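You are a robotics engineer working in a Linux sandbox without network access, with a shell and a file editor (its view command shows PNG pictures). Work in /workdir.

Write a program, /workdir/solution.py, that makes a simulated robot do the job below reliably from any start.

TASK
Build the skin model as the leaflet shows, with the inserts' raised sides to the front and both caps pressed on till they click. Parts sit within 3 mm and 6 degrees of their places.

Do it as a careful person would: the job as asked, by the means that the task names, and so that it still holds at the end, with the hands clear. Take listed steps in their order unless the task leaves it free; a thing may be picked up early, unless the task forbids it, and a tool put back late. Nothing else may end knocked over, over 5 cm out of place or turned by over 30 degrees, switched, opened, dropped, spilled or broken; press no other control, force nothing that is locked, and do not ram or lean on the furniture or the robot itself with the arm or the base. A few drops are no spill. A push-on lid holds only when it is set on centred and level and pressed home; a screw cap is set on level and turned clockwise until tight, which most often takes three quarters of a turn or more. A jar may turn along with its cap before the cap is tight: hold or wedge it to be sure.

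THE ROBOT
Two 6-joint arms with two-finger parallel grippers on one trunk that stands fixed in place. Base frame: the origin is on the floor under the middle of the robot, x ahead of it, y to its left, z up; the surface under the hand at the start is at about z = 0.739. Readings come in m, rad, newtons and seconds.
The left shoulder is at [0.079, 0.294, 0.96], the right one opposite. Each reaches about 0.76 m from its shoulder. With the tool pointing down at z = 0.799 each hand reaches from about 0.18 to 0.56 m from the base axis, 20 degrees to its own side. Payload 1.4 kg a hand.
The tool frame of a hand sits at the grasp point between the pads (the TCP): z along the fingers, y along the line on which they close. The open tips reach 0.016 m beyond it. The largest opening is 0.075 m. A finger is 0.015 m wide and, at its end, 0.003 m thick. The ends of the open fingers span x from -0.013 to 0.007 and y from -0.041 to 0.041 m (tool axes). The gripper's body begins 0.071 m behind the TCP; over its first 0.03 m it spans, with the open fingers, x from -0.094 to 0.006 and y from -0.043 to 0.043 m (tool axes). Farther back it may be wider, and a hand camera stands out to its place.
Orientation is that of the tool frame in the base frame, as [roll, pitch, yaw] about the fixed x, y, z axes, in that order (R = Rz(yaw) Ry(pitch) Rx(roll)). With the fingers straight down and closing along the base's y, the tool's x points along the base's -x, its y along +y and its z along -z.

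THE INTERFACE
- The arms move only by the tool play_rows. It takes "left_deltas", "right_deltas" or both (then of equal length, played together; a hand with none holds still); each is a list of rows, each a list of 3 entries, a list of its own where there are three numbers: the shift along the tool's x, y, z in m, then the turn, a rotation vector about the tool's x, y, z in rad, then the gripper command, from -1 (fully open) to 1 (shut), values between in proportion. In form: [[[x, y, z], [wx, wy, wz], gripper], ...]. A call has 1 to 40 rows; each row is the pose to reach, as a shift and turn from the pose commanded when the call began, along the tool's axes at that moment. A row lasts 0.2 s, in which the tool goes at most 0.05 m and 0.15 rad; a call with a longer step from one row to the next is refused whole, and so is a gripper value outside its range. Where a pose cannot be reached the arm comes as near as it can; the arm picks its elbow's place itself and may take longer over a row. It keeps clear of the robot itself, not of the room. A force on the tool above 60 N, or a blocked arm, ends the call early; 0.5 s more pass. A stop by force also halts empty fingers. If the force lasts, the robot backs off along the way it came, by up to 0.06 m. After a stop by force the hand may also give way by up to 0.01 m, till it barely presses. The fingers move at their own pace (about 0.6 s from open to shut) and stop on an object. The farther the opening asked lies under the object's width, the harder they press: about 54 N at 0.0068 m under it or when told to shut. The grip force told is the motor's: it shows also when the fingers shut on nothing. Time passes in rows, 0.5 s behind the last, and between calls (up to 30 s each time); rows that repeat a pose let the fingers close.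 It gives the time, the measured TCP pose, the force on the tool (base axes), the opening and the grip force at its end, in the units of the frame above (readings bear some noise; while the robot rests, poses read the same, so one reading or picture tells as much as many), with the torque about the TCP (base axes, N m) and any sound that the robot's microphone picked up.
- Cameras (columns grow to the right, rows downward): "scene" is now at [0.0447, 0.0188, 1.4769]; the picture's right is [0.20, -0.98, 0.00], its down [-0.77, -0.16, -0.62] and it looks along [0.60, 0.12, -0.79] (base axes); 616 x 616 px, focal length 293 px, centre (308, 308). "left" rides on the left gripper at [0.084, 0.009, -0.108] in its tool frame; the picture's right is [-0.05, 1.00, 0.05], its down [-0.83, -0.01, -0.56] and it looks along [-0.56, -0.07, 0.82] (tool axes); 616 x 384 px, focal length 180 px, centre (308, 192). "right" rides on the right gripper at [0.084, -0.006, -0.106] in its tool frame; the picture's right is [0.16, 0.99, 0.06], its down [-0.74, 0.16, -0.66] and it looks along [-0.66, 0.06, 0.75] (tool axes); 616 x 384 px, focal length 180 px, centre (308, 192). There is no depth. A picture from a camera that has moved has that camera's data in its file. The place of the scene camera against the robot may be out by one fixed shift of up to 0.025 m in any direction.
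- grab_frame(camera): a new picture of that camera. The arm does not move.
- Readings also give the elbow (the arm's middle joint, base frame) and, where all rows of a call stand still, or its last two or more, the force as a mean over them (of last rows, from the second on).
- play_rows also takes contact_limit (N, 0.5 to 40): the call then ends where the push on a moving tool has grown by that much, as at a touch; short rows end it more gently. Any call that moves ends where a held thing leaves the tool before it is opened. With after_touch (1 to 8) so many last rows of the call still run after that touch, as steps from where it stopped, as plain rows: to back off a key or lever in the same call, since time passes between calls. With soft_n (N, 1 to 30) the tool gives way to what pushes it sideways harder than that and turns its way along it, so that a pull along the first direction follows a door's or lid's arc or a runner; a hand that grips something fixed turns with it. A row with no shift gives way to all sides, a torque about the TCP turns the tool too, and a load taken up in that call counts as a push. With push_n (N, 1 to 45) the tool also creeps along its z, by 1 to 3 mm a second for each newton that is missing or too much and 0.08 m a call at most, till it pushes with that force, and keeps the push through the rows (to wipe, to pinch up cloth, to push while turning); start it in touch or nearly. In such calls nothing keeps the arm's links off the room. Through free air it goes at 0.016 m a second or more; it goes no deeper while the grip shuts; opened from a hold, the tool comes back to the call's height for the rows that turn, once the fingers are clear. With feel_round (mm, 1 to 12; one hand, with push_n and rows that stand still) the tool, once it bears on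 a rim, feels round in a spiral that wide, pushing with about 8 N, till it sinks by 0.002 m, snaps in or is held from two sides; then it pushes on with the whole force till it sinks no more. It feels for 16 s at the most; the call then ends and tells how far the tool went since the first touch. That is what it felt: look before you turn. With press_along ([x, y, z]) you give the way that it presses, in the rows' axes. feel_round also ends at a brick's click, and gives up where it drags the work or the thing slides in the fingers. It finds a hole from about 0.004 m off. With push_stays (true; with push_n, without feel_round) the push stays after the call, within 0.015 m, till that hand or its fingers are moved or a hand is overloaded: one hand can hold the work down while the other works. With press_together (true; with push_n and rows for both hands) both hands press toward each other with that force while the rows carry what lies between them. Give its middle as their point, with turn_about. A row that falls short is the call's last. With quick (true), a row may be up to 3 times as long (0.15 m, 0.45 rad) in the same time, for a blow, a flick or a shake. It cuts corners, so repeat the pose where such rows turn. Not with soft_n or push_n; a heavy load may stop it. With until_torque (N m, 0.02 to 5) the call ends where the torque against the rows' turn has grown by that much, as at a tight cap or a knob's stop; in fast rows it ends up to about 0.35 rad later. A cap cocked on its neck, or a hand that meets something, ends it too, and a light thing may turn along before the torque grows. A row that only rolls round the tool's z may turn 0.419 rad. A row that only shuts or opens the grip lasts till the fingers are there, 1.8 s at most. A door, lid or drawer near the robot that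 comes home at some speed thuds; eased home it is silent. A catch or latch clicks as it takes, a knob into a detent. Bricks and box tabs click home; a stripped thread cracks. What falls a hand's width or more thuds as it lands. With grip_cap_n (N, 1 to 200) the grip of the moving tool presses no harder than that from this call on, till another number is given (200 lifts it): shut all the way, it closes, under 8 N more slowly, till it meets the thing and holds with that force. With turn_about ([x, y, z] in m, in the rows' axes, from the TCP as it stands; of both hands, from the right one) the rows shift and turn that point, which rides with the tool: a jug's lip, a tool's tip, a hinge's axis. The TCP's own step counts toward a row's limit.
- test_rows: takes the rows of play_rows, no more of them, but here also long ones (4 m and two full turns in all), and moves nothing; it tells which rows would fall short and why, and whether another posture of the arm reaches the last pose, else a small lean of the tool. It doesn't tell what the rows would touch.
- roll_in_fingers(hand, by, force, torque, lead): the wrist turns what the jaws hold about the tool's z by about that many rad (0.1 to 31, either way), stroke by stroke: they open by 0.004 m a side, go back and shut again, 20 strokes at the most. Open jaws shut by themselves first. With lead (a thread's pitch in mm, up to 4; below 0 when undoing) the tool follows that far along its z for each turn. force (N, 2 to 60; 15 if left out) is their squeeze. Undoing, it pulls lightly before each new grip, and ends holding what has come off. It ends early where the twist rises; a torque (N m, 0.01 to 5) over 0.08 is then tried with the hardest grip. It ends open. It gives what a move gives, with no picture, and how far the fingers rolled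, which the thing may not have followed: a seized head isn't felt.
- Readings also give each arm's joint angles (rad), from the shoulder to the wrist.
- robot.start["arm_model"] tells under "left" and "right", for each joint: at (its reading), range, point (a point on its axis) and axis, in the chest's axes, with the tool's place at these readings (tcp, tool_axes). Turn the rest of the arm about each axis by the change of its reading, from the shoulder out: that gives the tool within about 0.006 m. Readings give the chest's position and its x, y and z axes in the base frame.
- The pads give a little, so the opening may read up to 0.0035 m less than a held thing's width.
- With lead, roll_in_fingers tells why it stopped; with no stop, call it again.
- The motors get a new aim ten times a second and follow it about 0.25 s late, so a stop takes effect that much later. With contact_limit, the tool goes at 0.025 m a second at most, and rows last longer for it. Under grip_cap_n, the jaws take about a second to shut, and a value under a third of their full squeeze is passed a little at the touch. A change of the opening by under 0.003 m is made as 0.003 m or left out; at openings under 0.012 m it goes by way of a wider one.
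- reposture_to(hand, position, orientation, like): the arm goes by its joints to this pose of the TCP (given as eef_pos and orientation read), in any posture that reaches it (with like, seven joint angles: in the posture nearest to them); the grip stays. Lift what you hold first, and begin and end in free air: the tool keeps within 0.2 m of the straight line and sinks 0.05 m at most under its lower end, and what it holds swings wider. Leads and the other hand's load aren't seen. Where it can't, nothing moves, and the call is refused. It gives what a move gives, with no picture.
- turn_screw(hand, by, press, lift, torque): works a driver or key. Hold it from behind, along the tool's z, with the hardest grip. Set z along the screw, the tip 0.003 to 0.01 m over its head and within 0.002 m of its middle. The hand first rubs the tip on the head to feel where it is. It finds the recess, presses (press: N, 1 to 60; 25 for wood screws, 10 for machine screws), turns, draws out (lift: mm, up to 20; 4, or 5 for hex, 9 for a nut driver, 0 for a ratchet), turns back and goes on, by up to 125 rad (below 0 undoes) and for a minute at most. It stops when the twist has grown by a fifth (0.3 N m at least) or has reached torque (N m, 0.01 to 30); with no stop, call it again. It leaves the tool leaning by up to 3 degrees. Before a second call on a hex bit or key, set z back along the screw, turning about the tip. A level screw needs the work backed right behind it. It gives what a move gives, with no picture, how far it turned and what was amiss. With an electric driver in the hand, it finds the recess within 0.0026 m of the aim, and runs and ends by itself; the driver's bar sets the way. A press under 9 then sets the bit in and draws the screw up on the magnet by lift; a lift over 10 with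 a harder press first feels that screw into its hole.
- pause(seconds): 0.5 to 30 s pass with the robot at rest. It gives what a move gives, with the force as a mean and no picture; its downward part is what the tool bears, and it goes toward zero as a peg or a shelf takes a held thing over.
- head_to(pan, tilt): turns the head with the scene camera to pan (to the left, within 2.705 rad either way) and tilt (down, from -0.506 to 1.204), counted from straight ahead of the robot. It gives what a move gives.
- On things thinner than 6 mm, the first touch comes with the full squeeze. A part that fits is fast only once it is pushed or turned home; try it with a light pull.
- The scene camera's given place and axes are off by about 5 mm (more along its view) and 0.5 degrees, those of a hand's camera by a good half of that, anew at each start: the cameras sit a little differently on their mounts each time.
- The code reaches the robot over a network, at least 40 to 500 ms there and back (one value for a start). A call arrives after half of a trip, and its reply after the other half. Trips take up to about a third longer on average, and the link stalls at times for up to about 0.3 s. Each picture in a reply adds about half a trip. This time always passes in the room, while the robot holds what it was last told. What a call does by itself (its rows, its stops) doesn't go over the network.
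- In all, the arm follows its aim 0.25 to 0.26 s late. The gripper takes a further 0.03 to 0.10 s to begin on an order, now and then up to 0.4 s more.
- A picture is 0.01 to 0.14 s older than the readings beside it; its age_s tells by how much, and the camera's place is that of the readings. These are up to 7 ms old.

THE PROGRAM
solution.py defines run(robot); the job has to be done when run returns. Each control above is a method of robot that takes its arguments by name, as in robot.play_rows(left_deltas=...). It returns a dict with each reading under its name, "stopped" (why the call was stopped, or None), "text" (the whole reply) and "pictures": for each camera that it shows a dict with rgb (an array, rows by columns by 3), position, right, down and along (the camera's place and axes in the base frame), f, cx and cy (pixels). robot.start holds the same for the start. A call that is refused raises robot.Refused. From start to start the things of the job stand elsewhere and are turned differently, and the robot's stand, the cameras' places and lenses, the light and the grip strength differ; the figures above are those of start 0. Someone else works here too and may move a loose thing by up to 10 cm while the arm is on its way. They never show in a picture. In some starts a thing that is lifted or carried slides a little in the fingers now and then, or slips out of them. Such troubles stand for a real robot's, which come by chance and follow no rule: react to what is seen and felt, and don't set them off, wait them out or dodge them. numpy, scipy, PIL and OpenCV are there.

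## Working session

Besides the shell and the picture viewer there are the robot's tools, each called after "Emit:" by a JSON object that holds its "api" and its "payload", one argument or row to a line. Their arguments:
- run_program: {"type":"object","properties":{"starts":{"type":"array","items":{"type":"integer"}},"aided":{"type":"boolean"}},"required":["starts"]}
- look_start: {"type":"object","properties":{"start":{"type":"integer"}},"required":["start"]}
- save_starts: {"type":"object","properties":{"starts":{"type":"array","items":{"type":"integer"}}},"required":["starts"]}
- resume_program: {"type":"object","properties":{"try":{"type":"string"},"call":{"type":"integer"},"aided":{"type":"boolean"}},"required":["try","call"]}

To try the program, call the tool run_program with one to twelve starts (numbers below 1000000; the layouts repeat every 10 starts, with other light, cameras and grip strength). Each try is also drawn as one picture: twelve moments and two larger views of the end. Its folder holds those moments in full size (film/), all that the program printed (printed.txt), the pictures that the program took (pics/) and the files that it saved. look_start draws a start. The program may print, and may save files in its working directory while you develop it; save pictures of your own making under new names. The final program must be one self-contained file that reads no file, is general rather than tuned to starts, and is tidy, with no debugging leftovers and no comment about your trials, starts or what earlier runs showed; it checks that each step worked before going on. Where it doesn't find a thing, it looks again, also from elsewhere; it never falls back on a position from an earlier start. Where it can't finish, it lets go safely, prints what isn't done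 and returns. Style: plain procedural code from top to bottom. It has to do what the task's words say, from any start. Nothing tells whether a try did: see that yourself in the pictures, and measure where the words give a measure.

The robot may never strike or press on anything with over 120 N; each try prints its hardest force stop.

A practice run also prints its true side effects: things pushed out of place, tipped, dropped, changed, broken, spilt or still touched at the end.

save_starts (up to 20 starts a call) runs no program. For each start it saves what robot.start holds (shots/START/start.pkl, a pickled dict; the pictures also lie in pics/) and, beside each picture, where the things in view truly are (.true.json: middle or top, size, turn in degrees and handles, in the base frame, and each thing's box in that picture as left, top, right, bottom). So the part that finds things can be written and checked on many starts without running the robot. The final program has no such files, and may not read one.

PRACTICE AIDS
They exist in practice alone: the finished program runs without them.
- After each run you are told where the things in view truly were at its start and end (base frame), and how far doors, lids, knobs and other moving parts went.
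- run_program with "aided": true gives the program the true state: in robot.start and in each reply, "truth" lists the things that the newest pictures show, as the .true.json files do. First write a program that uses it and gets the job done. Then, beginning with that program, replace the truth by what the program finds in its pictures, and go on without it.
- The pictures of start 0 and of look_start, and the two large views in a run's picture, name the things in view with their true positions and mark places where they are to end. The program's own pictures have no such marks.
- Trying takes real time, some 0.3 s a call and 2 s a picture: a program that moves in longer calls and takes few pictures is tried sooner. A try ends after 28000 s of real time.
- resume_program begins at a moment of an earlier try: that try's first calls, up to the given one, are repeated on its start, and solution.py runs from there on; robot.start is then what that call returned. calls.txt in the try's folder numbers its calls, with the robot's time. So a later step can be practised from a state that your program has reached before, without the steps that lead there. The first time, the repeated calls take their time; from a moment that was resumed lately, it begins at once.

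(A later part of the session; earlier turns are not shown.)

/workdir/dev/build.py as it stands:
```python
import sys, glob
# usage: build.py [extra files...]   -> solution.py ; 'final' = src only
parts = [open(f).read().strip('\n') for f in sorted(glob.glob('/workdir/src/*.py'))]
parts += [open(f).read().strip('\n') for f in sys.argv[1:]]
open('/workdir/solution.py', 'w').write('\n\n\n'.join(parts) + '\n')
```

```bash
cd /workdir && cat src/e_see.py src/f_find.py; cat dev/dbg.py dev/mk.py
```

```text
# ---------------------------------------------------------------- fitting outlines to pictures

def make_view(camera, picture):
    rgb = np.asarray(picture['rgb'], np.float32)
    view = SimpleNamespace(camera=camera, f=picture['f'], centre=np.array([picture['cx'], picture['cy']]) - 0.5,
                           size=np.array(rgb.shape[1::-1]), rgb=cv2.GaussianBlur(rgb, (0, 0), 0.5), maps={})
    rows, columns = np.mgrid[0:rgb.shape[0]:4, 0:rgb.shape[1]:4].reshape(2, -1)
    downward = rays(view, np.c_[columns, rows]) @ camera_pose(picture)[2, :3] < -0.45
    sample = view.rgb[rows, columns]
    grey = (sample.min(1) > 110) & (sample.max(1) < 250) & (np.ptp(sample, axis=1) < 0.3 * sample.max(1))
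    sample = np.r_[sample[grey & downward if (grey & downward).sum() > 200 else grey], [(1, 1, 1)]]
    white = np.median(unit(sample), axis=0)
    view.hsv = cv2.cvtColor(np.float32(ramp(view.rgb * white.max() / white / 255)), cv2.COLOR_RGB2HSV)
    dy, dx = np.gradient(view.rgb, axis=(0, 1))
    grain = np.dstack([(dx * dx - dy * dy).sum(2), 2 * (dx * dy).sum(2)])
    view.grain = grain / (cv2.dilate((dx * dx + dy * dy).sum(2), np.ones((3, 3)))[..., None] + 100)
    return view


def rays(view, spots):
    return unit(np.c_[(spots - view.centre) / view.f, np.ones(len(spots))])


def project(view, points):
    return view.centre + view.f * points[..., :2] / np.maximum(points[..., 2:], 1e-3)


def pixels(image, spots, how=cv2.INTER_LINEAR):
    grid = np.float32(spots).reshape(len(spots), -1, 2)
    return cv2.remap(image, grid, None, how, borderMode=cv2.BORDER_REPLICATE).reshape(spots.shape[:-1] + image.shape[2:])


def likeness(view, name):
    """How well each pixel's colour suits the part, from 0 to 1."""
    if name not in view.maps:
        hue, width, pale, rich, dark, light = COLOUR[name]
        h, s, v = cv2.split(view.hsv)
        glare = ramp((v - 0.96) / 0.03)
        width, pale = width * (1 + 0.6 * glare), pale * (1 - 0.45 * glare)
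        view.maps[name] = (ramp(1 + (width - np.abs((h - hue + 180) % 360 - 180)) / 10)
                           * ramp((2 * s + 0.02) / (pale + 0.01) - 1) * ramp(1 + (rich - s) / 0.15)
                           * ramp((2 * v + 0.02) / (dark + 0.01) - 1) * ramp(1 + (light - v) / 0.15))
    return view.maps[name]


def cues(view, name, blur):
    """Blurred maps of the edges' directions and of the borders of the part's colour."""
    if blur not in view.maps:
        view.maps[blur] = cv2.GaussianBlur(view.grain, (0, 0), blur) * (1 + 0.9 * blur)
    if (name, blur) not in view.maps:
        dy, dx = np.gradient(cv2.GaussianBlur(likeness(view, name), (0, 0), blur) * (0.7 + 2.3 * blur))
        view.maps[name, blur] = np.dstack([view.maps[blur], -dx, -dy])
    return view.maps[name, blur]


def agreement(view, name, marks, spots, blur):
    """How well the marks suit the picture at each set of spots."""
    x, y = marks['normal'].T
    wanted = np.float32(np.c_[x * x - y * y, 2 * x * y, x * marks['rim'], y * marks['rim']])
    return np.minimum(np.einsum('smc,mc->sm', pixels(cues(view, name, blur), spots), wanted), 1.6).mean(1)


def select(marks, which):
    return {key: values[which] for key, values in marks.items()}


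def outline(view, shape, T, size, step=1.5):
    """Marks along the lines that a shape shows, where T is its pose in the camera's frame."""
    eye = inverse(T)[:3, 3] / size
    starts, ends, one, two = shape.edges.transpose(1, 0, 2)
    faces_one, faces_two = ((eye - starts) * one).sum(1) > 0, ((eye - starts) * two).sum(1) > 0
    lines = [np.c_[starts, ends, one + two, faces_one ^ faces_two, np.zeros(len(starts))][faces_one | faces_two]]
    if len(shape.hull):
        seen = apply(T, shape.hull * size)
        axis = unit(seen.mean(0))
        side = unit(np.cross(axis, [0.3, 0.9, 0.1]))
        flat = seen @ np.c_[side, np.cross(axis, side)] / (seen @ axis)[:, None]
        starts = shape.hull[cv2.convexHull(np.float32(1000 * flat), returnPoints=False)[:, 0]]
        ends = np.roll(starts, -1, 0)
        out = unit(np.cross(ends - starts, starts - eye))
        out *= np.sign(((starts - shape.hull.mean(0)) * out).sum(1))[:, None]
        lines.append(np.c_[starts, ends, out, np.ones(len(out)), np.zeros(len(out))])
    lines += [[(x, y, low, x, y, high, 1, 0, 0, 0, radius)] for x, y, low, high, radius in shape.rods]
    lines = np.concatenate(lines)
    starts, ends = lines[:, :3] * size, lines[:, 3:6] * size
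    lengths = np.minimum(norm(project(view, apply(T, ends)) - project(view, apply(T, starts))), 250) / step
    along = np.arange(0.5, lengths.sum())
    line = np.searchsorted(np.cumsum(lengths), along)
    point = ends[line] + ((np.cumsum(lengths)[line] - along) / lengths[line])[:, None] * (starts - ends)[line]
    seen = apply(T, point)
    across = unit(np.cross(seen, (ends - starts)[line] @ T[:3, :3].T))
    across *= np.where((across * (lines[line, 6:9] @ T[:3, :3].T)).sum(1) < 0, -1, 1)[:, None]
    spot = project(view, seen)
    marks = dict(point=point, seen=seen, spot=spot, normal=unit(across[:, :2]), rim=lines[line, 9] > 0, line=line,
                 width=lines[line, 10] * size * view.f / np.maximum(seen[:, 2] * norm(across[:, :2]), 1e-3))
    return select(marks, (seen[:, 2] > 0.02) & (spot > 4).all(1) & (spot < view.size - 5).all(1))


def screens(w, camera, name):
    """The other solids that may hide a part from a camera, each as planes in the camera's frame."""
    solids = []
    for other in known(w):
        if other != name:
            T = where(w, camera, other)
            slack = -0.5 * MM if 'stand' in (name, w.parent.get(name)) and w.parent[other] == 'stand' else 0.5 * MM
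            solids += [(solid * [1, 1, 1, scale(w)] - [0, 0, 0, slack]) @ T
                       for solid in SHAPE[other].solids + SHAPE[other].posts]
    for hand in HANDS:
        T = where(w, camera, hand)
        solids += [(solid - [0, 0, 0, 1.5 * MM]) @ shifted(y=-share * w.opening[hand]) @ T
                   for solid, share in GRIPPER_SOLIDS]
    return [solid for solid in solids if solid[:, 3].max() > 0]


def in_sight(points, solids):
    clear = np.ones(len(points), bool)
    for solid in solids:
        slope = solid[:, :3] @ points.T
        crossing = -solid[:, 3:] / np.where(np.abs(slope) < 1e-12, 1e-12, slope)
        clear &= np.where(slope < 0, crossing, 0).max(0) >= np.where(slope < 0, 1, crossing).min(0)
    return clear


def visible_marks(view, name, T, size, solids, step=1.5):
    if name == 'fingers':
        return outline(view, SHAPE[name], T, 1, step)
    marks = outline(view, SHAPE[name], T, size, step)
    own = [(solid * [1, 1, 1, size] + [0, 0, 0, 0.05 * MM]) @ inverse(T) for solid in SHAPE[name].solids]
    return select(marks, in_sight(marks['seen'], solids + own))


def measure(view, marks, reach):
    """For each mark: how far off the picture's edge lies, how strong it is, and how much darker it gets outward."""
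    half = int(2 * (reach + 2 + marks['width'].max()))
    along = np.arange(-half, half + 1) / 2
    spots = marks['spot'][:, None] + along[:, None] * marks['normal'][:, None]
    side = marks['normal'][:, None, ::-1] * [1, -1]
    profile = sum(pixels(view.rgb, spots + k * side, cv2.INTER_CUBIC) for k in (-0.8, 0, 0.8)) / 3
    power = norm(cv2.GaussianBlur(np.gradient(profile, 0.5, axis=1), (5, 1), 0.8))
    for k in np.flatnonzero(marks['width']):
        width = max(marks['width'][k], 1)
        power[k] = np.sqrt(np.interp(along - width, along, power[k]) * np.interp(along + width, along, power[k]))
    peaks = (power >= np.roll(power, 1, 1)) & (power >= np.roll(power, -1, 1)) & (np.abs(along) <= reach)
    k = np.clip((power * peaks * np.exp(-(along / reach) ** 2)).argmax(1), 3, len(along) - 4)
    each = np.arange(len(k))
    before, top, after = power[each, k - 1], power[each, k], power[each, k + 1]
    offset = along[k] + 0.25 * np.clip((after - before) / np.maximum(2 * top - before - after, 1e-6), -1, 1)
    inside, outside = profile[each, k - 3], profile[each, k + 3]
    share = unit(inside - outside) ** 2
    darkening = np.tanh(3 * (share * (inside - outside) / (np.abs(inside + outside) + 20)).sum(1))
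    return offset, top * peaks[each, k], darkening * (marks['width'] == 0)


def mark_slopes(view, marks, T, size, normal):
    """How far each mark moves along a normal with the part's twist and with its size."""
    seen, point = marks['seen'], marks['point']
    slope = view.f / seen[:, 2:] * np.c_[normal, -(normal * seen[:, :2]).sum(1) / seen[:, 2]] @ T[:3, :3]
    return np.c_[slope, np.cross(point, slope), (slope * point).sum(1) / size]


def search(w, view, name, marks, T, root):
    """Tries poses within what is believed, from coarse to fine; gives the best in standard deviations."""
    marks = select(marks, slice(None, None, 1 + len(marks['line']) // 160))
    motion = mark_slopes(view, marks, T, scale(w), marks['normal']) @ root[:7]
    _, sway, axes = np.linalg.svd(motion / np.sqrt(len(motion) / 2), full_matrices=False)
    point = marks['point']
    moves = np.stack([root[:3, k] + np.cross(root[3:6, k], point) + point * root[6, k] for k in range(8)])
    moves = np.float32(moves @ T[:3, :3].T)
    best = w.random.normal(size=(int(np.clip(100 * sway[0], 100, 1200)), 8)) * (sway > 0.7) @ axes
    best[:len(best) // 5] = 0
    tries = best
    for blur in [blur for blur in (8, 8, 4, 4, 2, 2, 1, 1) if blur < max(sway[0], 1.5)]:
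        steps = w.random.normal(size=(300, 8)) * np.minimum(0.6 * blur / (sway + 1e-9), 0.5) * (sway > 0.3)
        tries = np.r_[tries, best[w.random.integers(len(best), size=300)] + steps @ axes]
        spots = project(view, np.float32(marks['seen']) + np.tensordot(np.float32(tries), moves, 1))
        merit = agreement(view, name, marks, spots, blur) - 0.008 * (tries ** 2).sum(1)
        tries = best = tries[np.argsort(-merit)[:15]]
    return best[0]


def match(w, view, name, solids=None, seek=True):
    """Fits a part's outline near its believed pose. Gives None where too little of it is in sight."""
    carrier = w.parent[view.camera] if name == 'fingers' else name
    start, twists = relative(w, carrier, view.camera)
    extras = [0, 1 + CAMERAS.index(view.camera)]
    slopes = np.r_[twists, np.eye(UNKNOWNS)[SLOT['sundries']][extras] * [[name != 'fingers'], [1]]]
    before = slopes @ w.cov @ slopes.T + np.diag(np.r_[spread(0.8 * norm(start[:3, 3]), 0.08), 0.001, 0.04] ** 2)
    root = np.linalg.cholesky(before)
    solids = screens(w, view.camera, name) if solids is None else solids
    marks = visible_marks(view, name, start, scale(w), solids)
    if len(marks['line']) < 9:
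        return None
    best = search(w, view, name, marks, start, root) if seek else np.zeros(8)
    for reach in (3, 2, 1.5, 1.5):
        change = root @ best
        T = start @ from_six(change)
        size, bias = w.numbers['sundries'][extras] + change[6:]
        marks = visible_marks(view, name, T, size, solids)
        if len(marks['line']) < 9:
            return None
        offset, strength, darkening = measure(view, marks, reach)
        motion = np.c_[mark_slopes(view, marks, T, size, marks['normal']), darkening] @ root
        trust = strength ** 2 / (strength ** 2 + 64) / (0.09 + 0.02 * np.bincount(marks['line'])[marks['line']])
        wanted = offset - bias * darkening + motion @ best
        for tolerance in (0.8, 0.6, 0.45, 0.45):
            weight = trust / (1 + ((wanted - motion @ best) / (tolerance * reach)) ** 2) ** 2
            information = motion.T @ (motion * weight[:, None]) + np.eye(8)
            best = np.linalg.solve(information, motion.T @ (weight * wanted))
    hits = (np.abs(wanted - motion @ best) < 0.8) * ramp(strength / 3 - 0.7)
    shares = (marks['normal'] @ circle(0, 0, 1, 12)[:6].T) ** 6
    support = (hits.mean() + ((hits @ shares + 3 * hits.mean()) / (shares.sum(0) + 3)).min()) / 2
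    inner = (marks['spot'] - 1.8 * marks['normal'])[marks['rim']]
    colour = 0.5
    if len(inner) > 5:
        burnt_out = (pixels(view.rgb, inner).mean(1) > 238) * (COLOUR[name][5] == 1)
        colour = np.maximum(pixels(likeness(view, name), inner), 0.5 * burnt_out).mean()
    return SimpleNamespace(frame=carrier, camera=view.camera, slopes=slopes, before=before, change=root @ best,
                           after=root @ np.linalg.solve(information, root.T), pose=start @ from_six(root @ best),
                           marks=marks, support=support, colour=colour, surprise=norm(best))


def sound(fit):
    return fit is not None and fit.support > 0.5 and fit.support + fit.colour > 1 and fit.surprise < 6


def worth(fit):
    return fit.support + 0.5 * fit.colour - 0.015 * fit.surprise ** 2 if fit else -np.inf
# ---------------------------------------------------------------- finding parts

CELL = 2.5 * MM
GRID = np.stack(np.meshgrid(np.arange(0.12, 0.82, CELL), np.arange(-0.6, 0.7, CELL), 0, indexing='ij'), -1)[:, :, 0]
FLIPS = (np.eye(4), turned(z=np.pi), turned(x=np.pi), turned(y=np.pi))


def small(name):
    return name in INSERTS + CAPS


def from_above(w, view, image, height):
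    """A picture as a map of the table, true at this height over it."""
    points = apply(inverse(where(w, view.camera)), GRID + (table_height(w) + height) * UP)
    spots = project(view, points)
    inside = (points[..., 2] > 0.03) & (spots > 0).all(-1) & (spots < view.size - 1).all(-1)
    return (pixels(image, spots).T * inside.T).T


def patch(view, points):
    mask = np.zeros(view.rgb.shape[:2], np.uint8)
    if points[:, 2].min() > 0.005:
        cv2.fillConvexPoly(mask, cv2.convexHull(np.int32(project(view, points).round())), 1)
    return cv2.dilate(mask, np.ones((5, 5))) > 0


def blobs(w, view, name, near, reach):
    """Places where a patch of the part's colour and size shows, each with how well it stands out."""
    like = likeness(view, name).copy()
    for other in apart_from(w, name):
        mask = patch(view, apply(where(w, other, view.camera), SHAPE[other].corners * scale(w)))
        if mask.any() and like[mask].mean() > 0.1:
            like[mask] = 0
    height = (3 + SIZE[name][2] / 2) * MM
    plan = from_above(w, view, like, height)
    busy = from_above(w, view, np.maximum(ramp(5 * view.hsv[..., 1] - 0.6), likeness(view, 'stand')), height)
    radius = (7 if small(name) else 22 if name in LAYERS else 45) * MM / CELL
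    inner, outer = (cv2.GaussianBlur(np.dstack([plan, busy]), (0, 0), k * radius) for k in (1, 2.5))
    merit = (inner[..., 0] - outer[..., 0]) * ramp((0.81 - GRID[..., 0]) / 0.12)
    if small(name):
        merit *= np.clip(1.6 - 2 * outer[..., 1] / (inner[..., 1] + 0.01), 0.3, 1)
    if near is not None:
        merit *= norm(GRID[..., :2] - near[:2]) < reach
    peaks = (merit > 0.02) & (merit == cv2.dilate(merit, np.ones((9, 9))))
    return [(GRID[peaks][k] + (table_height(w) + height) * UP, merit[peaks][k]) for k in np.argsort(-merit[peaks])[:3]]


def floor_at(w, place, name):
    """The height on which a part comes to rest here: another part's top, or else the table or a tray."""
    tops = [table_height(w) + (0 if name == 'stand' else 3 * MM)]
    for other in apart_from(w, name):
        if not small(other) and not holder(w, other):
            T, size = where(w, other), np.array(SIZE[other]) * MM * scale(w)
            if (np.abs(apply(inverse(T), place))[:2] < size[:2]).all():
                tops.append(T[2, 3] + size[2])
    return max(tops)


def resting(w, name, T, place, floor):
    """The pose of a part that is turned like T and rests on a floor with its middle over a place."""
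    T = pose(rotation=T[:3, :3])
    T[:2, 3] = place[:2] - apply(T, SHAPE[name].middle * scale(w))[:2]
    T[2, 3] = floor - apply(T, SHAPE[name].corners * scale(w))[:, 2].min()
    return T


def guesses(w, view, name, place, toppled):
    """The resting poses whose outlines best suit the picture around a place."""
    camera = where(w, view.camera)
    ray = (place - camera[:3, 3]) / (place[2] - camera[2, 3])
    for point in place + np.arange(0.13, -0.001, -0.005)[:, None] * ray:
        floor = floor_at(w, point, name)
        if point[2] - place[2] <= floor - table_height(w):
            break
    rests = [np.eye(4)] + toppled * ([turned(x=np.pi / 2)] * (name != 'stand') + [turned(y=np.pi / 2)] * (name in INSERTS))
    sway = (6 if small(name) else 25) * MM * view.f / apply(inverse(camera), place)[2]
    shifts = np.array(list(product(np.linspace(-sway, sway, 9), repeat=2)))
    found = []
    for k, rest in enumerate(rests):
        for yaw in [0] if name in CAPS and k == 0 else np.arange(0, 180 if name in INSERTS[:3] else 360, 12) * DEG:
            T = resting(w, name, turned(z=yaw) @ rest, place, floor)
            T[:2, 3] += ray[:2] * (apply(T, SHAPE[name].middle * scale(w))[2] - place[2])
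            marks = outline(view, SHAPE[name], inverse(camera) @ T, scale(w))
            if len(marks['line']) >= 8:
                merit = agreement(view, name, marks, marks['spot'] + shifts[:, None], 1 if sway < 5 else 2 if sway < 16 else 4)
                centre = apply(T, SHAPE[name].middle * scale(w))
                aim = camera[:3, :3] @ rays(view, project(view, apply(inverse(camera), [centre])) + shifts[merit.argmax()])[0]
                T[:3, 3] += camera[:3, 3] + aim * (centre[2] - camera[2, 3]) / aim[2] - centre
                found.append((merit.max(), T))
    return [T for _, T in sorted(found, key=lambda guess: -guess[0])[:2 + 2 * toppled]]


def pattern(w, view, name, T, solids):
    """Above zero where the face that should show the part's pattern does, below zero where it does not."""
    if name not in PATTERN:
        return 0
    face, light, dark = PATTERN[name]
    light, dark = (apply(T, np.array(points) * MM * scale(w)) for points in (light, dark))
    shown = in_sight(light, solids) & in_sight(dark, solids) & (unit(dark) @ T[:3, :3] @ face < -0.25)
    if not shown.any():
        return 0
    light, dark = (pixels(view.rgb, project(view, points[shown])).mean() for points in (light, dark))
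    return np.clip(8 * (light - dark) / (light + dark) - 0.6, -1, 1)


def lay(w, name, T, deviations):
    """Believes a part to lie on the table in this pose."""
    T = inverse(w.local['table']) @ T
    believe(w, name, 'table', T, deviations, pose(apply(T, SHAPE[name].middle * scale(w))))


def lose(w, name):
    """All that is known of a part now is that it has come down about here."""
    lay(w, name, resting(w, name, np.eye(4), middle(w, name), table_height(w)), spread(30, 30))
    w.sure.discard(name)


def find(w, view, name, near=None, reach=0.04, toppled=True):
    """Searches a picture for a part, all over the table or near a place; tells whether it was found."""
    shift, spin = (4, 10) if small(name) else (12, 5)
    doubt = spread((shift, shift, 0.3 if name == 'stand' else 2), (0.3, 0.3, spin))

    def judge(T):
        trial = copy_of(w)
        trial.cov *= 0
        trial.cov[SLOT['sundries'], SLOT['sundries']] = w.cov[SLOT['sundries'], SLOT['sundries']]
        lay(trial, name, T, doubt)
        twists = relative(trial, name, view.camera)[1] * (np.diag(trial.cov) == 0)
        trial.cov[SLOT[name], SLOT[name]] += np.diag(np.minimum(np.diag(twists @ w.cov @ twists.T), spread(5, 3) ** 2))
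        solids = screens(trial, view.camera, name)
        fit = match(trial, view, name, solids)
        if not sound(fit):
            return -np.inf, T
        shown = len(fit.marks['line']) / len(visible_marks(view, name, fit.pose, scale(w), [])['line'])
        return (fit.support + fit.colour + 0.5 * shown + 0.25 * pattern(w, view, name, fit.pose, solids)
                + 0.1 * (T[2, 2] > 0.5) - 0.02 * T[1, 0], where(w, view.camera) @ fit.pose)

    tried = [(*judge(T), merit) for place, merit in blobs(w, view, name, near, reach)
             for T in guesses(w, view, name, place, toppled)]
    merit, T, _ = max(tried, key=lambda one: one[0] + 2 * one[2], default=(-np.inf, None, 0))
    if merit == -np.inf:
        return False
    centre = pose(SHAPE[name].middle * scale(w))
    flips = FLIPS if toppled and name != 'stand' else FLIPS[:2]
    merit, T = max([(merit, T)] + [judge(T @ centre @ flip @ inverse(centre)) for flip in flips[1:]], key=lambda one: one[0])
    lay(w, name, T, doubt * [8, 8, 1, 1, 1, 1])
    fit = match(w, view, name, seek=False)
    if fit:
        accept(w, fit)
    return True


def unsettle(w, name, amount):
    """Allows for a part having shifted by some mm, in the ways that its support leaves free."""
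    if w.parent[name] in HANDS:
        tipping = 1.5 if name in CAPS + ('stand',) else 0.3
        loosen(w, name, amount * spread((1, 0.1, 1), (tipping, 2, tipping)), shifted(z=TIP / 2))
    elif w.parent[name] == 'stand':
        loosen(w, name, spread(0.15, 1) if small(name) else spread((0.5, 0.5, 0.3), (0.1, 0.1, 0.5)))
    else:
        loosen(w, name, amount * spread((1, 1, 0.1), (0.1, 0.1, 3 if small(name) else 0.7)))


def track(w, view, names):
    """Fits the parts that are near enough, the largest in the picture first.

    Tells for each one that is in sight whether it is about where it was believed to be.
    """
    hand = w.parent[view.camera]
    distance = {name: norm(middle(w, name) - where(w, view.camera)[:3, 3]) for name in names}
    seen = {}
    for name in sorted(names, key=lambda name: distance[name] + small(name)):
        fit = match(w, view, name) if not hand or distance[name] < (0.3 if small(name) else 0.45) else None
        if fit is None:
            continue
        trial = copy_of(w)
        anchors = {base for other in seen if seen[other] for base in (other, w.parent[other])}
        for amount in (1.5, 6):
            if worth(fit) > 1.1 or (w.parent[name] == 'stand' and 'stand' in anchors and amount > 2):
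                break
            unsettle(trial, name, amount)
            if hand and not anchors & {'stand', 'table'}:
                loosen(trial, hand, ARM_PLAY)
            if w.parent[name] == 'stand' and 'stand' not in anchors:
                unsettle(trial, 'stand', amount)
            other = match(trial, view, name)
            if sound(other) and worth(other) > max(worth(fit) + 0.07, 0.85):
                fit, w.cov = other, trial.cov.copy()
        seen[name] = sound(fit)
        if seen[name]:
            accept(w, fit)
    return seen
# ---- dev only
np.set_printoptions(legacy='1.25')
import pickle, traceback, time as _time
np.set_printoptions(precision=2, suppress=True, linewidth=220)
D = SimpleNamespace(n=0, log=[], truth=[], depth=0, fits=[], t=0, last=None, calls=[], checkpoints={})
def _snap(w):
    return pickle.dumps({k: v for k, v in vars(w).items() if k != 'robot'})
def _p(*a): D.lines.append(f'{D.n:4d} ' + ' ' * D.depth + ' '.join(map(str, a)))
D.lines = []
_print = print
def print(*a): _p('##', *a)
def _tn(t):
    n = t['name'].replace('skin model ', '').replace(' layer', '').replace(' insert', '').replace(' cap', '')
    return 'hair' if n.startswith('hair') else n
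class _Spy:
    def __init__(s, r): s.r = r; s.start = r.start; s.Refused = r.Refused
    def __getattr__(s, k):
        def f(**kw):
            D.n += 1; r = getattr(s.r, k)(**kw)
            if k == 'grab_frame': D.truth = r.get('truth', [])
            else:
                D.last = r; D.t = r.get('time_s', D.t)
                D.calls.append((D.n, k, kw, {a: b for a, b in r.items() if a not in ('pictures', 'truth')}))
                odd = [l for l in r.get('text', '').split('\n') if l and not l.startswith(('left_', 'right_', 'time_s', 'chest', 'head pan', 'stops so far', 'left joints', 'right joints'))]
                if odd or r.get('stopped'): _p('!!', r.get('stopped'), odd)
            return r
        return f
def _wrap(name, after=None):
    f = globals().get(name)
    if f is None: return
    def g(w, *a, **k):
        if not after: _p(name, *[x for x in a if isinstance(x, str)]); D.depth += 1
        try: r = f(w, *a, **k)
        finally: D.depth -= not after
        if after: after(w, r, *a, **k)
        return r
    globals()[name] = g
def _moved(tag):
    def after(w, r, hand, *a, **k):
        goal = a[0]; T = where(w, hand); n = held_by(w, hand); s = ''
        if n in SEAT and 'stand' in w.local and (n not in INSERTS or w.parent.get('dermis') == 'stand'):
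            e = to_six(inverse(seat(w, n, mouth(n))) @ where(w, n)) / spread(1, 1)
            if norm(e[:2]) < 20: s = f'rel {e.round(1)}'
        _p(tag, hand[0], (T[:3, 3] / MM).round(), 'err', ((T - goal)[:3, 3] / MM).round(1), round(norm(to_six(inverse(T) @ goal)[3:]) / DEG, 1), 'F', np.array(D.last[hand + '_wrist_force']).round(), s, 'deeper' * bool(k.get('deeper')))
    return after
for _n in 'survey seek locate bring_stand pick put pull fetch fit_in line_up enter watch let_go park rearrange set_aside press check recover push_home'.split(): _wrap(_n)
_wrap('come_down', _moved('down')); _wrap('move', _moved('move'))
_wrap('offset', lambda w, r, n: w.parent[n] == 'stand' and _p('offset', np.array(r) / MM))
_wrap('on_seat', lambda w, r, v, n: _p('on_seat', r, [(round(f.support, 2), round(float(f.colour), 2), round(f.surprise, 1)) for m, f in D.fits[-9:] if f and m == n][:3]))
_wrap('grip', lambda w, r, h, o: _p('grip', h[0], round(o / MM), round(w.opening[h] / MM, 1)))
_wrap('find', lambda w, r, v, n, *a, **k: _p('find', n, r, *([(middle(w, n) / MM).round(), round(heading(where(w, n)) / DEG), round(tilt(where(w, n)) / DEG)] if r else []), *[(t['centre'], t['yaw'], t['tilt']) for t in D.truth if _tn(t) == n.replace('left ', '').replace('right ', '')]))
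_wrap('match', lambda w, r, v, n, *a, **k: D.fits.append((n, r)))
_look = look
def look(w, camera, *a, **k):
    before = _snap(w); D.fits = []; v = _look(w, camera, *a, **k); last = {}; cnt = {}
    for n, f in D.fits:
        if f: last[n] = f; cnt[n] = cnt.get(n, 0) + 1
    _p('look', camera[0], *[f"{n[:4]}{'+' if v.seen.get(n) else '-'}" + (f"({f.support:.2f} {f.colour:.2f} {f.surprise:.1f} x{cnt[n]} n{len(f.marks['line'])})" if cnt[n] > 1 else '') for n, f in last.items()])
    D.log.append((D.n, camera, before, _snap(w), D.truth)); return v
_step = step
def step(w, name):
    D.checkpoints[D.n] = (name, _snap(w)); _p('==== STEP', name, 't', D.t)
    if name == globals().get('STOP_AT'): raise KeyboardInterrupt
    return _step(w, name)
_run = run
def run(robot):
    robot = _Spy(robot); t0 = _time.process_time()
    try:
        if 'RESUME' in globals():
            D.n, s, nm = RESUME; w = SimpleNamespace(robot=robot, **pickle.loads(s)); build(w, STEPS[STEPS.index(nm):])
        else: _run(robot)
    except KeyboardInterrupt: pass
    except BaseException:
        _p('CRASH', traceback.format_exc()[-900:])
    finally:
        open('trace.txt', 'w').write('\n'.join(D.lines) + '\n')
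        pickle.dump(dict(looks=D.log, calls=D.calls, checkpoints=D.checkpoints), open('log.pkl', 'wb'))
        _print('cpu', round(_time.process_time() - t0), 'looks', len(D.log), [' '.join(l.replace('## Trying again: the','').split())[:40] for l in D.lines if '##' in l or 'CRASH' in l][-8:])
# usage: mk.py [run=runs/011_start0] [step='nerve ending'] [stop=name]  -> builds debug solution
import sys, pickle, os
a = dict(x.split('=', 1) for x in sys.argv[1:])
s = ''
if 'run' in a:
    cp = pickle.load(open(a['run'] + '/log.pkl', 'rb'))['checkpoints']
    n = [n for n, (name, _) in cp.items() if name == a['step']][int(a.get('k', 0))]
    import zlib, base64
    s += f"import zlib, base64\nRESUME = ({n}, zlib.decompress(base64.b64decode({base64.b64encode(zlib.compress(cp[n][1]))!r})), {a['step']!r})\n"
    print('resume at call', n)
if 'stop' in a: s += f"STOP_AT = {a['stop']!r}\n"
if 'extra' in a: s += open(a['extra']).read()
open('/workdir/tmp/opt.py', 'w').write(s)
os.system('cd /workdir && python dev/build.py dev/dbg.py tmp/opt.py')
```

```bash
cd /workdir && grep -n "STEP\|##\|!!" runs/016_start15/trace.txt | head -40; echo; awk '/STEP dermis/{f=1} f' runs/016_start15/trace.txt | head -60 | cut -c1-220
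```

```text
24:   8 ==== STEP muscle t 27.4
90:  54 ==== STEP fat t 135.8
131:  81 ==== STEP dermis t 191.7
181: 116    !! None ['left hand out of reach, approached as far as the arm can: row 8 (row 8: the arm would meet the other arm; short by 0.003 m and 0.0 rad)']
182: 117 ## Trying again: the left arm did not get where it was sent.
190: 121    !! None ['left hand out of reach, approached as far as the arm can: row 8 (row 8: the arm would meet the other arm; short by 0.006 m and 0.0 rad)']
191: 122 ## Trying again: the left arm did not get where it was sent.
217: 140  !! None ['left hand out of reach, approached as far as the arm can: row 28 (row 28: the arm would meet the other arm; short by 0.004 m and 0.0 rad)']
218: 141 ## Trying again: the left arm did not get where it was sent.
220: 142  !! None ['left hand out of reach, approached as far as the arm can: row 10 (row 10: the arm would meet the other arm; short by 0.004 m and 0.0 rad)']
221: 143 ## Trying again: the left arm did not get where it was sent.
248: 162  !! None ['left hand out of reach, approached as far as the arm can: row 29 (row 29: the arm would meet the other arm; short by 0.005 m and 0.0 rad)']
249: 163 ## Trying again: the left arm did not get where it was sent.
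257: 167    !! None ['left hand out of reach, approached as far as the arm can: row 6 (row 6: the arm would meet the other arm; short by 0.004 m and 0.0 rad)']
258: 168 ## Trying again: the left arm did not get where it was sent.
271: 176   !! None ["left hand out of reach, approached as far as the arm can: row 8 (row 8: the arm can't take that pose from this posture; short by 0.004 m and 0.087 rad)"]
272: 177 ## Trying again: the left arm did not get where it was sent.
289: 188  !! None ['left hand out of reach, approached as far as the arm can: row 29 (row 29: the arm would meet the other arm; short by 0.005 m and 0.0 rad)']
290: 189 ## Trying again: the left arm did not get where it was sent.
322: 210    !! None ['left hand out of reach, approached as far as the arm can: row 6 (row 6: the arm would meet the other arm; short by 0.005 m and 0.0 rad)']
323: 211 ## Trying again: the left arm did not get where it was sent.
331: 215    !! None ['left hand out of reach, approached as far as the arm can: row 7 (row 7: the arm would meet the other arm; short by 0.006 m and 0.0 rad)']
332: 216 ## Trying again: the left arm did not get where it was sent.
346: 225 ## Not fitted: dermis, nerve ending, sweat gland, oil gland, right hair, left hair, epidermis, mole, pimple.

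  81 ==== STEP dermis t 191.7
  81 bring_stand
  81 fetch dermis
  81  locate dermis
  82   down l [674. 348. 841.] err [ 0.4 -1.7  3. ] 0.2 F [-1. -0.  1.]  
  83   grip l 75 74.6
  84   look l derm+
  84  pull dermis
  85   down l [701. 341. 811.] err [1.1 0.2 1. ] 0.5 F [ 4. -0.  1.]  
  86   look l derm+
  87   down l [698. 341. 783.] err [-2.3  0.1 -1.9] 0.7 F [-3. -1.  0.]  
  88   move l [643. 354. 806.] err [19.2 -1.2 20.9] 5.1 F [5. 0. 2.]  
  89   move l [654. 355. 831.] err [ 2.3  5.2 16.2] 1.6 F [-4. -0.  0.]  
  89  locate dermis
  90   down l [625. 360. 843.] err [ 0.5 -0.2  2.6] 0.3 F [-0.  0.  0.]  
  91   look l derm+(0.82 1.00 3.5 x3 n730)
  91  pull dermis
  92   down l [668. 346. 811.] err [ 0.2  0.4 -0.4] 0.1 F [-1.  0.  2.]  
  93   look l derm+
  94   down l [668. 342. 783.] err [-1.3 -2.1 -2.9] 0.4 F [-5. -0.  1.]  
  95   move l [640. 350. 798.] err [17.  -5.6 11.6] 4.0 F [ 6. -1. -0.]  
  96   move l [653. 351. 831.] err [ 3.3  2.4 14.4] 1.4 F [-10.  -1.   0.]  
  96  locate dermis
  97   down l [625. 361. 843.] err [-0.4  0.   2.2] 0.1 F [-3. -1.  0.]  
  98   look l derm+
  98  pull dermis
  99   down l [650. 349. 812.] err [ 0.1  0.2 -0.1] 0.2 F [-1. -1.  1.]  
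 100   look l derm+
 101   down l [650. 348. 788.] err [ 0.1 -0.5  0.7] 0.4 F [0. 0. 1.]  
 102   move l [628. 353. 796.] err [14.5 -4.6  8.5] 3.2 F [5. 1. 0.]  
 103   move l [640. 354. 832.] err [ 2.5  2.3 14.7] 1.5 F [-8. -1. -1.]  
 103  locate dermis
 104   down l [616. 365. 844.] err [0.5 0.5 3.4] 0.7 F [ 1. -0.  0.]  
 105   look l derm+
 105  pick dermis left
 106   down l [593. 345. 807.] err [-1.3 -2.1 -4.9] 0.7 F [-6.  0.  0.]  
 107   grip l 75 74.6
 108   look l derm+
 109   down l [594. 346. 783.] err [-0.1 -1.2  3.2] 0.4 F [-1. -1.  0.]  
 110   down l [595. 348. 780.] err [0.3 1.  0.2] 0.2 F [0. 1. 1.]  
 111   grip l 0 50.6
 112   move l [593. 348. 806.] err [-2.2 -0.1  1.9] 0.6 F [-8.  0. -2.]  
 112 fit_in left dermis
 112  watch right dermis
 113  down l [325.  37. 924.] err [ 0.5 -1.  -2.7] 0.3 F [-1.  0.  0.] rel [ 0.9  0.3 18.8 -0.2  0.2  0.1] 
 113  watch right dermis
 113  enter left dermis
 113   line_up left dermis
 114    look l derm+ stan+
 115    look r derm+ fat+ musc+ stan+ epid+
 116    !! None ['left hand out of reach, approached as far as the arm can: row 8 (row 8: the arm would meet the other arm; short by 0.003 m and 0.0 rad)']
 117 ## Trying again: the left arm did not get where it was sent.
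 117 fit_in left dermis
 118  down l [324.  37. 925.] err [-0.5 -1.1 -2.7] 0.5 F [ 0.  1. -0.] rel [ 1.2 -0.7 18.7 -0.4 -0.2  0.1] 
 118  watch right dermis
 118  enter left dermis
 118   line_up left dermis
 119    look l derm+ fat+ musc- stan+
 120    look r derm+ fat+ musc+ stan+ epid+
 121    !! None ['left hand out of reach, approached as far as the arm can: row 8 (row 8: the arm would meet the other arm; short by 0.006 m and 0.0 rad)']
```

```bash
cd /workdir && awk '/STEP epidermis/{f=1} f' runs/016_start14/trace.txt | head -70 | cut -c1-220
```

```text
 226 ==== STEP epidermis t 536.8
 226 bring_stand
 226 fetch epidermis
 226  locate epidermis
 227   down r [ 616. -139.  829.] err [1.  0.2 6.7] 0.4 F [ 1. -0.  1.]  
 228   grip r 75 75.1
 229   look r epid+
 229  pull epidermis
 230   down r [ 629. -134.  789.] err [-0.1  0.9 -1.2] 0.3 F [-4. -1.  1.]  
 231   look r epid-(0.38 0.43 4.7 x3 n551)
 231 ## Trying again: the epidermis is not where it was.
 231 bring_stand
 231 fetch epidermis
 231  locate epidermis
 232   down r [ 614. -140.  822.] err [-0.6 -0.6 -0.7] 0.2 F [0. 1. 1.]  
 233   look r
 233   find epidermis True [ 560. -137.  754.] -78 1 ([0.567, -0.143, 0.757], -78.0, 0)
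 233  pick epidermis right
 234   down r [ 563. -153.  794.] err [-0.3  0.2 -3.1] 0.3 F [ 1. -1.  1.]  
 235   grip r 62 61.9
 236   look r epid+ derm+ musc+ stan+
 237   down r [ 563. -153.  767.] err [0.4 0.2 2.2] 0.1 F [0. 0. 1.]  
 238   down r [ 563. -153.  765.] err [0.5 0.2 0.7] 0.2 F [0. 0. 2.]  
 239   grip r 0 50.9
 240   move r [ 563. -153.  790.] err [ 0.2 -0.4  0.1] 0.3 F [ 1.  1. -2.]  
 240 fit_in right epidermis
 240  watch left epidermis
 241  !! stopped in row 7 (right hand): the held thing left the tool; the commanded pose is now the measured one ['stopped in row 7 (right hand): the held thing left the tool; the commanded pose is now the measured one']
 242 ## Trying again: the epidermis slipped out of the fingers.
 242 bring_stand
 242 fetch epidermis
 242  locate epidermis
 243   down r [522. -70. 823.] err [-0.1  0.7  2.3] 0.4 F [2. 0. 1.]  
 244   grip r 75 75.1
 245   look r stan+
 245   find epidermis False ([0.536, -0.112, 0.768], -70.0, 15)
 245   find epidermis True [ 529. -102.  758.] 106 180 ([0.536, -0.112, 0.768], -70.0, 15)
 245  locate epidermis
 246   down r [550. -97. 828.] err [-0.2  0.4 -0.7] 0.3 F [ 0. -0.  1.]  
 247   look r epid-(0.36 0.52 1.9 x3 n466)
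 247   find epidermis False ([0.536, -0.112, 0.768], -70.0, 15)
 247   find epidermis False ([0.536, -0.112, 0.768], -70.0, 15)
 247   seek
 247    park left
 248     down l [250. 497. 996.] err [ 0.4 -3.4  0.3] 0.7 F [ 0. -0.  2.]  
 248    park right
 249     down r [ 250. -501.  996.] err [-0.1 -1.  -0.5] 0.5 F [-0. -1.  1.]  
 250    look s derm+ fat+ musc+(0.84 0.42 0.5 x2 n79) stan+
 250    find epidermis True [ 530. -107.  756.] -72 0 ([0.536, -0.112, 0.768], -70.0, 15)
 251   down r [ 553. -103.  830.] err [ 1.4 -0.6  3.7] 0.3 F [2. 0. 2.]  
 252   look r epid-(0.36 0.66 5.7 x3 n434)
 252   find epidermis False ([0.536, -0.112, 0.768], -70.0, 15)
 252   find epidermis False ([0.536, -0.112, 0.768], -70.0, 15)
 252   seek
 252    park left
 252    park right
 253     down r [ 251. -499.  993.] err [ 0.6  0.7 -3.1] 0.5 F [ 0. -0.  1.]  
 254    look s derm+ fat+ musc+(0.86 0.42 0.4 x2 n79) stan+
 254    find epidermis True [ 531. -106.  756.] -72 0 ([0.536, -0.112, 0.768], -70.0, 15)
 255   down r [550. -94. 831.] err [ 1.6 -0.8  4.9] 0.5 F [-0. -1.  0.]  
 256   look r epid-(0.37 0.69 4.1 x3 n434) fat+ musc+ stan+
 256   find epidermis False ([0.536, -0.112, 0.768], -70.0, 15)
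 256   find epidermis False ([0.536, -0.112, 0.768], -70.0, 15)
 256   seek
 256    park left
 256    park right
 257     down r [ 251. -499.  992.] err [ 1.2  1.5 -3.5] 0.9 F [0. 0. 1.]  
 258    look s derm+ fat+ musc+(0.84 0.41 0.4 x2 n79) stan+
 258    find epidermis True [ 530. -107.  756.] -72 0 ([0.536, -0.112, 0.768], -70.0, 15)
 259   down r [ 554. -111.  832.] err [1.9 0.  5.4] 0.8 F [1. 0. 2.]  
```

```bash
cd /workdir && awk '/STEP mole/{f=1} f' runs/016_start17/trace.txt | sed -n '12,100p' | cut -c1-170
```

```text
 282   look r fat+ musc+ stan+ mole+(1.00 0.98 5.0 x2 n49)
 283   down r [ 484. -150.  751.] err [ 0.4 -0.5 -1. ] 0.2 F [-0.  0.  1.]  
 284   grip r 0 19.9
 285   move r [ 483. -148.  773.] err [-0.1  0.7 -2.2] 0.3 F [ 2. -0. -1.]  
 285 fit_in right mole
 285  watch left mole
 286  down r [348. 118. 891.] err [-1.4 -1.7 -8.6] 1.2 F [2. 4. 1.] rel [  2.   -1.6  12.6  -0.2  -1.2 -54.3] 
 286  watch left mole
 286  enter right mole
 286   line_up right mole
 287    look r epid+ derm+ fat+ musc-(0.51 0.03 0.9 x2 n175) stan+ mole+
 288    look l epid+(0.93 0.51 1.3 x3 n269) derm+ fat+ musc+(0.89 0.21 0.7 x2 n210) stan+ mole+
 289    down r [353. 120. 893.] err [1.9 1.8 9.6] 1.0 F [ 1. -0.  1.] rel [ -2.1   2.   15.5   0.3   1.  -52.7] 
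 290    down r [351. 118. 883.] err [ 0.  -0.9 -0.1] 0.1 F [-4. -4. -0.] rel [  0.9   0.    5.7  -0.   -0.  -52.7] 
 291    look r epid+(0.70 0.90 1.6 x3 n506) derm+ fat+ musc-(0.57 0.04 0.6 x2 n226) stan+ mole+
 292    look l epid+ derm+ fat+ musc+(0.90 0.27 0.7 x2 n208) stan+ mole+
 293    down r [350. 119. 883.] err [-0.5  0.2 -0.2] 0.3 F [ 0. -0.  0.] rel [ -0.2  -0.5   5.6  -0.1   0.3 -52.2] 
 294    down r [350. 119. 881.] err [-0.2 -0.1 -2.1] 0.3 F [-1. -1.  0.] rel [  0.2  -0.2   3.7   0.1  -0.3 -52.2] 
 295    look r epid+ derm+ fat+ musc-(0.58 0.06 0.5 x2 n228) stan+ mole+
 296    look l epid+ derm+ fat+ musc+(0.88 0.29 0.6 x2 n208) stan+ mole+
 297   down r [350. 120. 872.] err [  0.2   0.4 -11.5] 0.2 F [2. 3. 6.] rel [ -0.3   0.3  -5.7   0.1   0.2 -51.3] deeper
 298   look r epid+ derm+ fat+ musc-(0.64 0.10 0.5 x2 n237) stan+ mole+
 299   look l epid+ derm+ fat+ musc+(0.91 0.35 0.7 x2 n208) stan+ mole+
 299  press right mole
 300   move r [351. 120. 871.] err [0.6 0.2 9.7] 1.1 F [-3. -6.  3.] rel [ -0.4   0.8  -6.2   0.3   1.1 -50.9] 
 301   move r [351. 120. 871.] err [ 0.7  0.4 17.4] 1.1 F [1. 1. 7.] rel [ -0.6   0.9  -6.5   0.3   1.1 -50.9] 
 302   move r [351. 120. 871.] err [ 0.5  0.5 24.8] 1.2 F [ 2.  3. 12.] rel [ -0.7   0.7  -7.    0.3   1.2 -51. ] 
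 303   move r [351. 120. 870.] err [ 0.3  0.3 32.2] 1.8 F [-1. -1. 12.] rel [ -0.7   0.6  -7.7   0.5   1.8 -50.9] 
 304   move r [351. 120. 869.] err [ 0.5  0.3 41.7] 2.1 F [ 0.  0. 16.] rel [ -0.8   0.8  -8.1   0.5   2.1 -50.9] 
 305   move r [350. 120. 868.] err [ 0.   0.5 52.7] 2.3 F [-2. -3. 20.] rel [ -0.9   0.4  -9.1   0.5   2.4 -50.9] 
 306   move r [350. 120. 867.] err [ 0.1  0.6 65.7] 2.8 F [-3. -5. 22.] rel [ -1.1   0.5 -10.    0.6   2.9 -50.9] 
 307   move r [350. 120. 866.] err [ 0.   0.9 80.7] 3.1 F [-5. -9. 27.] rel [ -1.5   0.5 -11.1   0.6   3.1 -50.9] 
 308   move r [350. 120. 861.] err [-0.6  0.2 91.1] 2.7 F [ -6. -11.  31.] rel [ -0.7  -0.1 -16.7   0.6   2.7 -50.8] 
 309   move r [351. 119. 872.] err [ 0.3 -0.2  2.4] 0.7 F [-4. -6. -1.] rel [  0.1   0.4  -5.4   0.2   0.7 -51. ] 
 309  let_go right
 310   grip r 30 29.7
 311   move r [352. 120. 906.] err [-0.2  1.4  3.3] 0.4 F [ 2.  3. -0.]  
 312  look r epid+ derm+ fat+ musc-(0.60 0.02 1.5 x2 n147) stan+
 312  on_seat True [(1.0, 1.0, 1.6)]
 312 push_home mole
 312  park right
 313   down r [ 252. -500.  996.] err [ 1.7 -0.4 -0.1] 0.2 F [ 0. -0.  2.]  
 313  offset [0.2  3.09]
 314  down l [351. 122. 901.] err [-0.  -0.8 -3. ] 0.6 F [1. 0. 0.]  
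 315  grip l 7 7.0
 315  offset [0.2  3.09]
 316  down l [353. 123. 893.] err [ 1.   0.4 -0.3] 0.1 F [ 1. -0.  1.]  
 316  press left mole
 317   move l [352. 123. 885.] err [0.  0.1 7.3] 0.3 F [ 2. -2.  7.]  
 318   move l [352. 123. 884.] err [ 0.1  0.1 14.8] 0.6 F [ 2. -2. 12.]  
 319   move l [352. 123. 883.] err [ 0.3  0.1 21.9] 1.0 F [ 2. -0. 15.]  
 320   move l [352. 123. 883.] err [ 0.6  0.1 29.4] 1.3 F [ 0. -1. 19.]  
 321   move l [352. 123. 882.] err [ 0.5  0.4 38.5] 1.8 F [-1.  0. 24.]  
 322   move l [352. 122. 879.] err [ 0.1 -0.3 47.8] 2.1 F [-3.  2. 28.]  
 323   move l [351. 123. 885.] err [-0.5  0.8 -0.5] 0.5 F [-3.  2.  1.]  
 324  move l [350. 124. 915.] err [-0.6  0.7  0.3] 0.2 F [ 1.  0. -2.]  
 324  locate mole
 325   down l [374. 113. 935.] err [-0.6 -0.7 -0.9] 0.2 F [-0. -1.  1.]  
 326   grip l 75 74.5
 327   look l epid+ derm+ fat+ musc+ stan+
 327   on_seat True [(0.97, 0.92, 0.9)]
 327 bring_stand
 327 fetch mole
 327  locate mole
 328   down l [374. 115. 936.] err [-0.6  0.3  0.8] 0.2 F [ 0. -0.  2.]  
 329   look l epid+ derm+(0.84 0.69 1.5 x2 n372) fat+ musc+(0.96 0.31 0.9 x2 n251) stan+
 329   on_seat True [(1.0, 0.94, 0.9)]
 329 push_home mole
 329  offset [0.06 3.34]
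 330  down l [352. 123. 903.] err [ 0.6  0.6 -0.3] 0.4 F [-1.  0.  1.]  
 331  grip l 7 7.0
 331  offset [0.06 3.34]
 332  down l [351. 124. 894.] err [-0.6  0.8  0.3] 0.2 F [-0.  0.  1.]  
 332  press left mole
 333   move l [351. 123. 884.] err [-0.2  0.1  6.9] 0.1 F [ 1. -0.  6.]  
 334   move l [352. 123. 884.] err [ 0.1 -0.1 14.4] 0.1 F [ 1. -1. 12.]  
 335   move l [352. 122. 883.] err [ 0.2 -0.2 22. ] 0.4 F [-0. -0. 16.]  
 336   move l [352. 123. 883.] err [ 0.3 -0.  29.5] 0.7 F [ 0.  0. 19.]  
 337   move l [352. 123. 882.] err [ 0.1 -0.1 38.6] 1.5 F [-3.  1. 24.]  
 338   move l [351. 122. 880.] err [-0.2 -0.5 49.1] 1.6 F [-2.  2. 28.]  
 339   move l [351. 123. 885.] err [-1.   0.2 -0.4] 0.6 F [-4.  3.  1.]  
 340  move l [352. 123. 914.] err [ 0.9 -0.2 -0.4] 0.2 F [ 0. -0. -1.]  
 340  locate mole
 341   down l [375. 114. 935.] err [-0.2 -0.5 -0.6] 0.2 F [-0.  0.  1.]  
 342   grip l 75 75.0
 343   look l epid+ derm+ fat+ musc+ stan+
 343   on_seat True [(0.97, 0.93, 1.2)]
 343 bring_stand
 343 fetch mole
```

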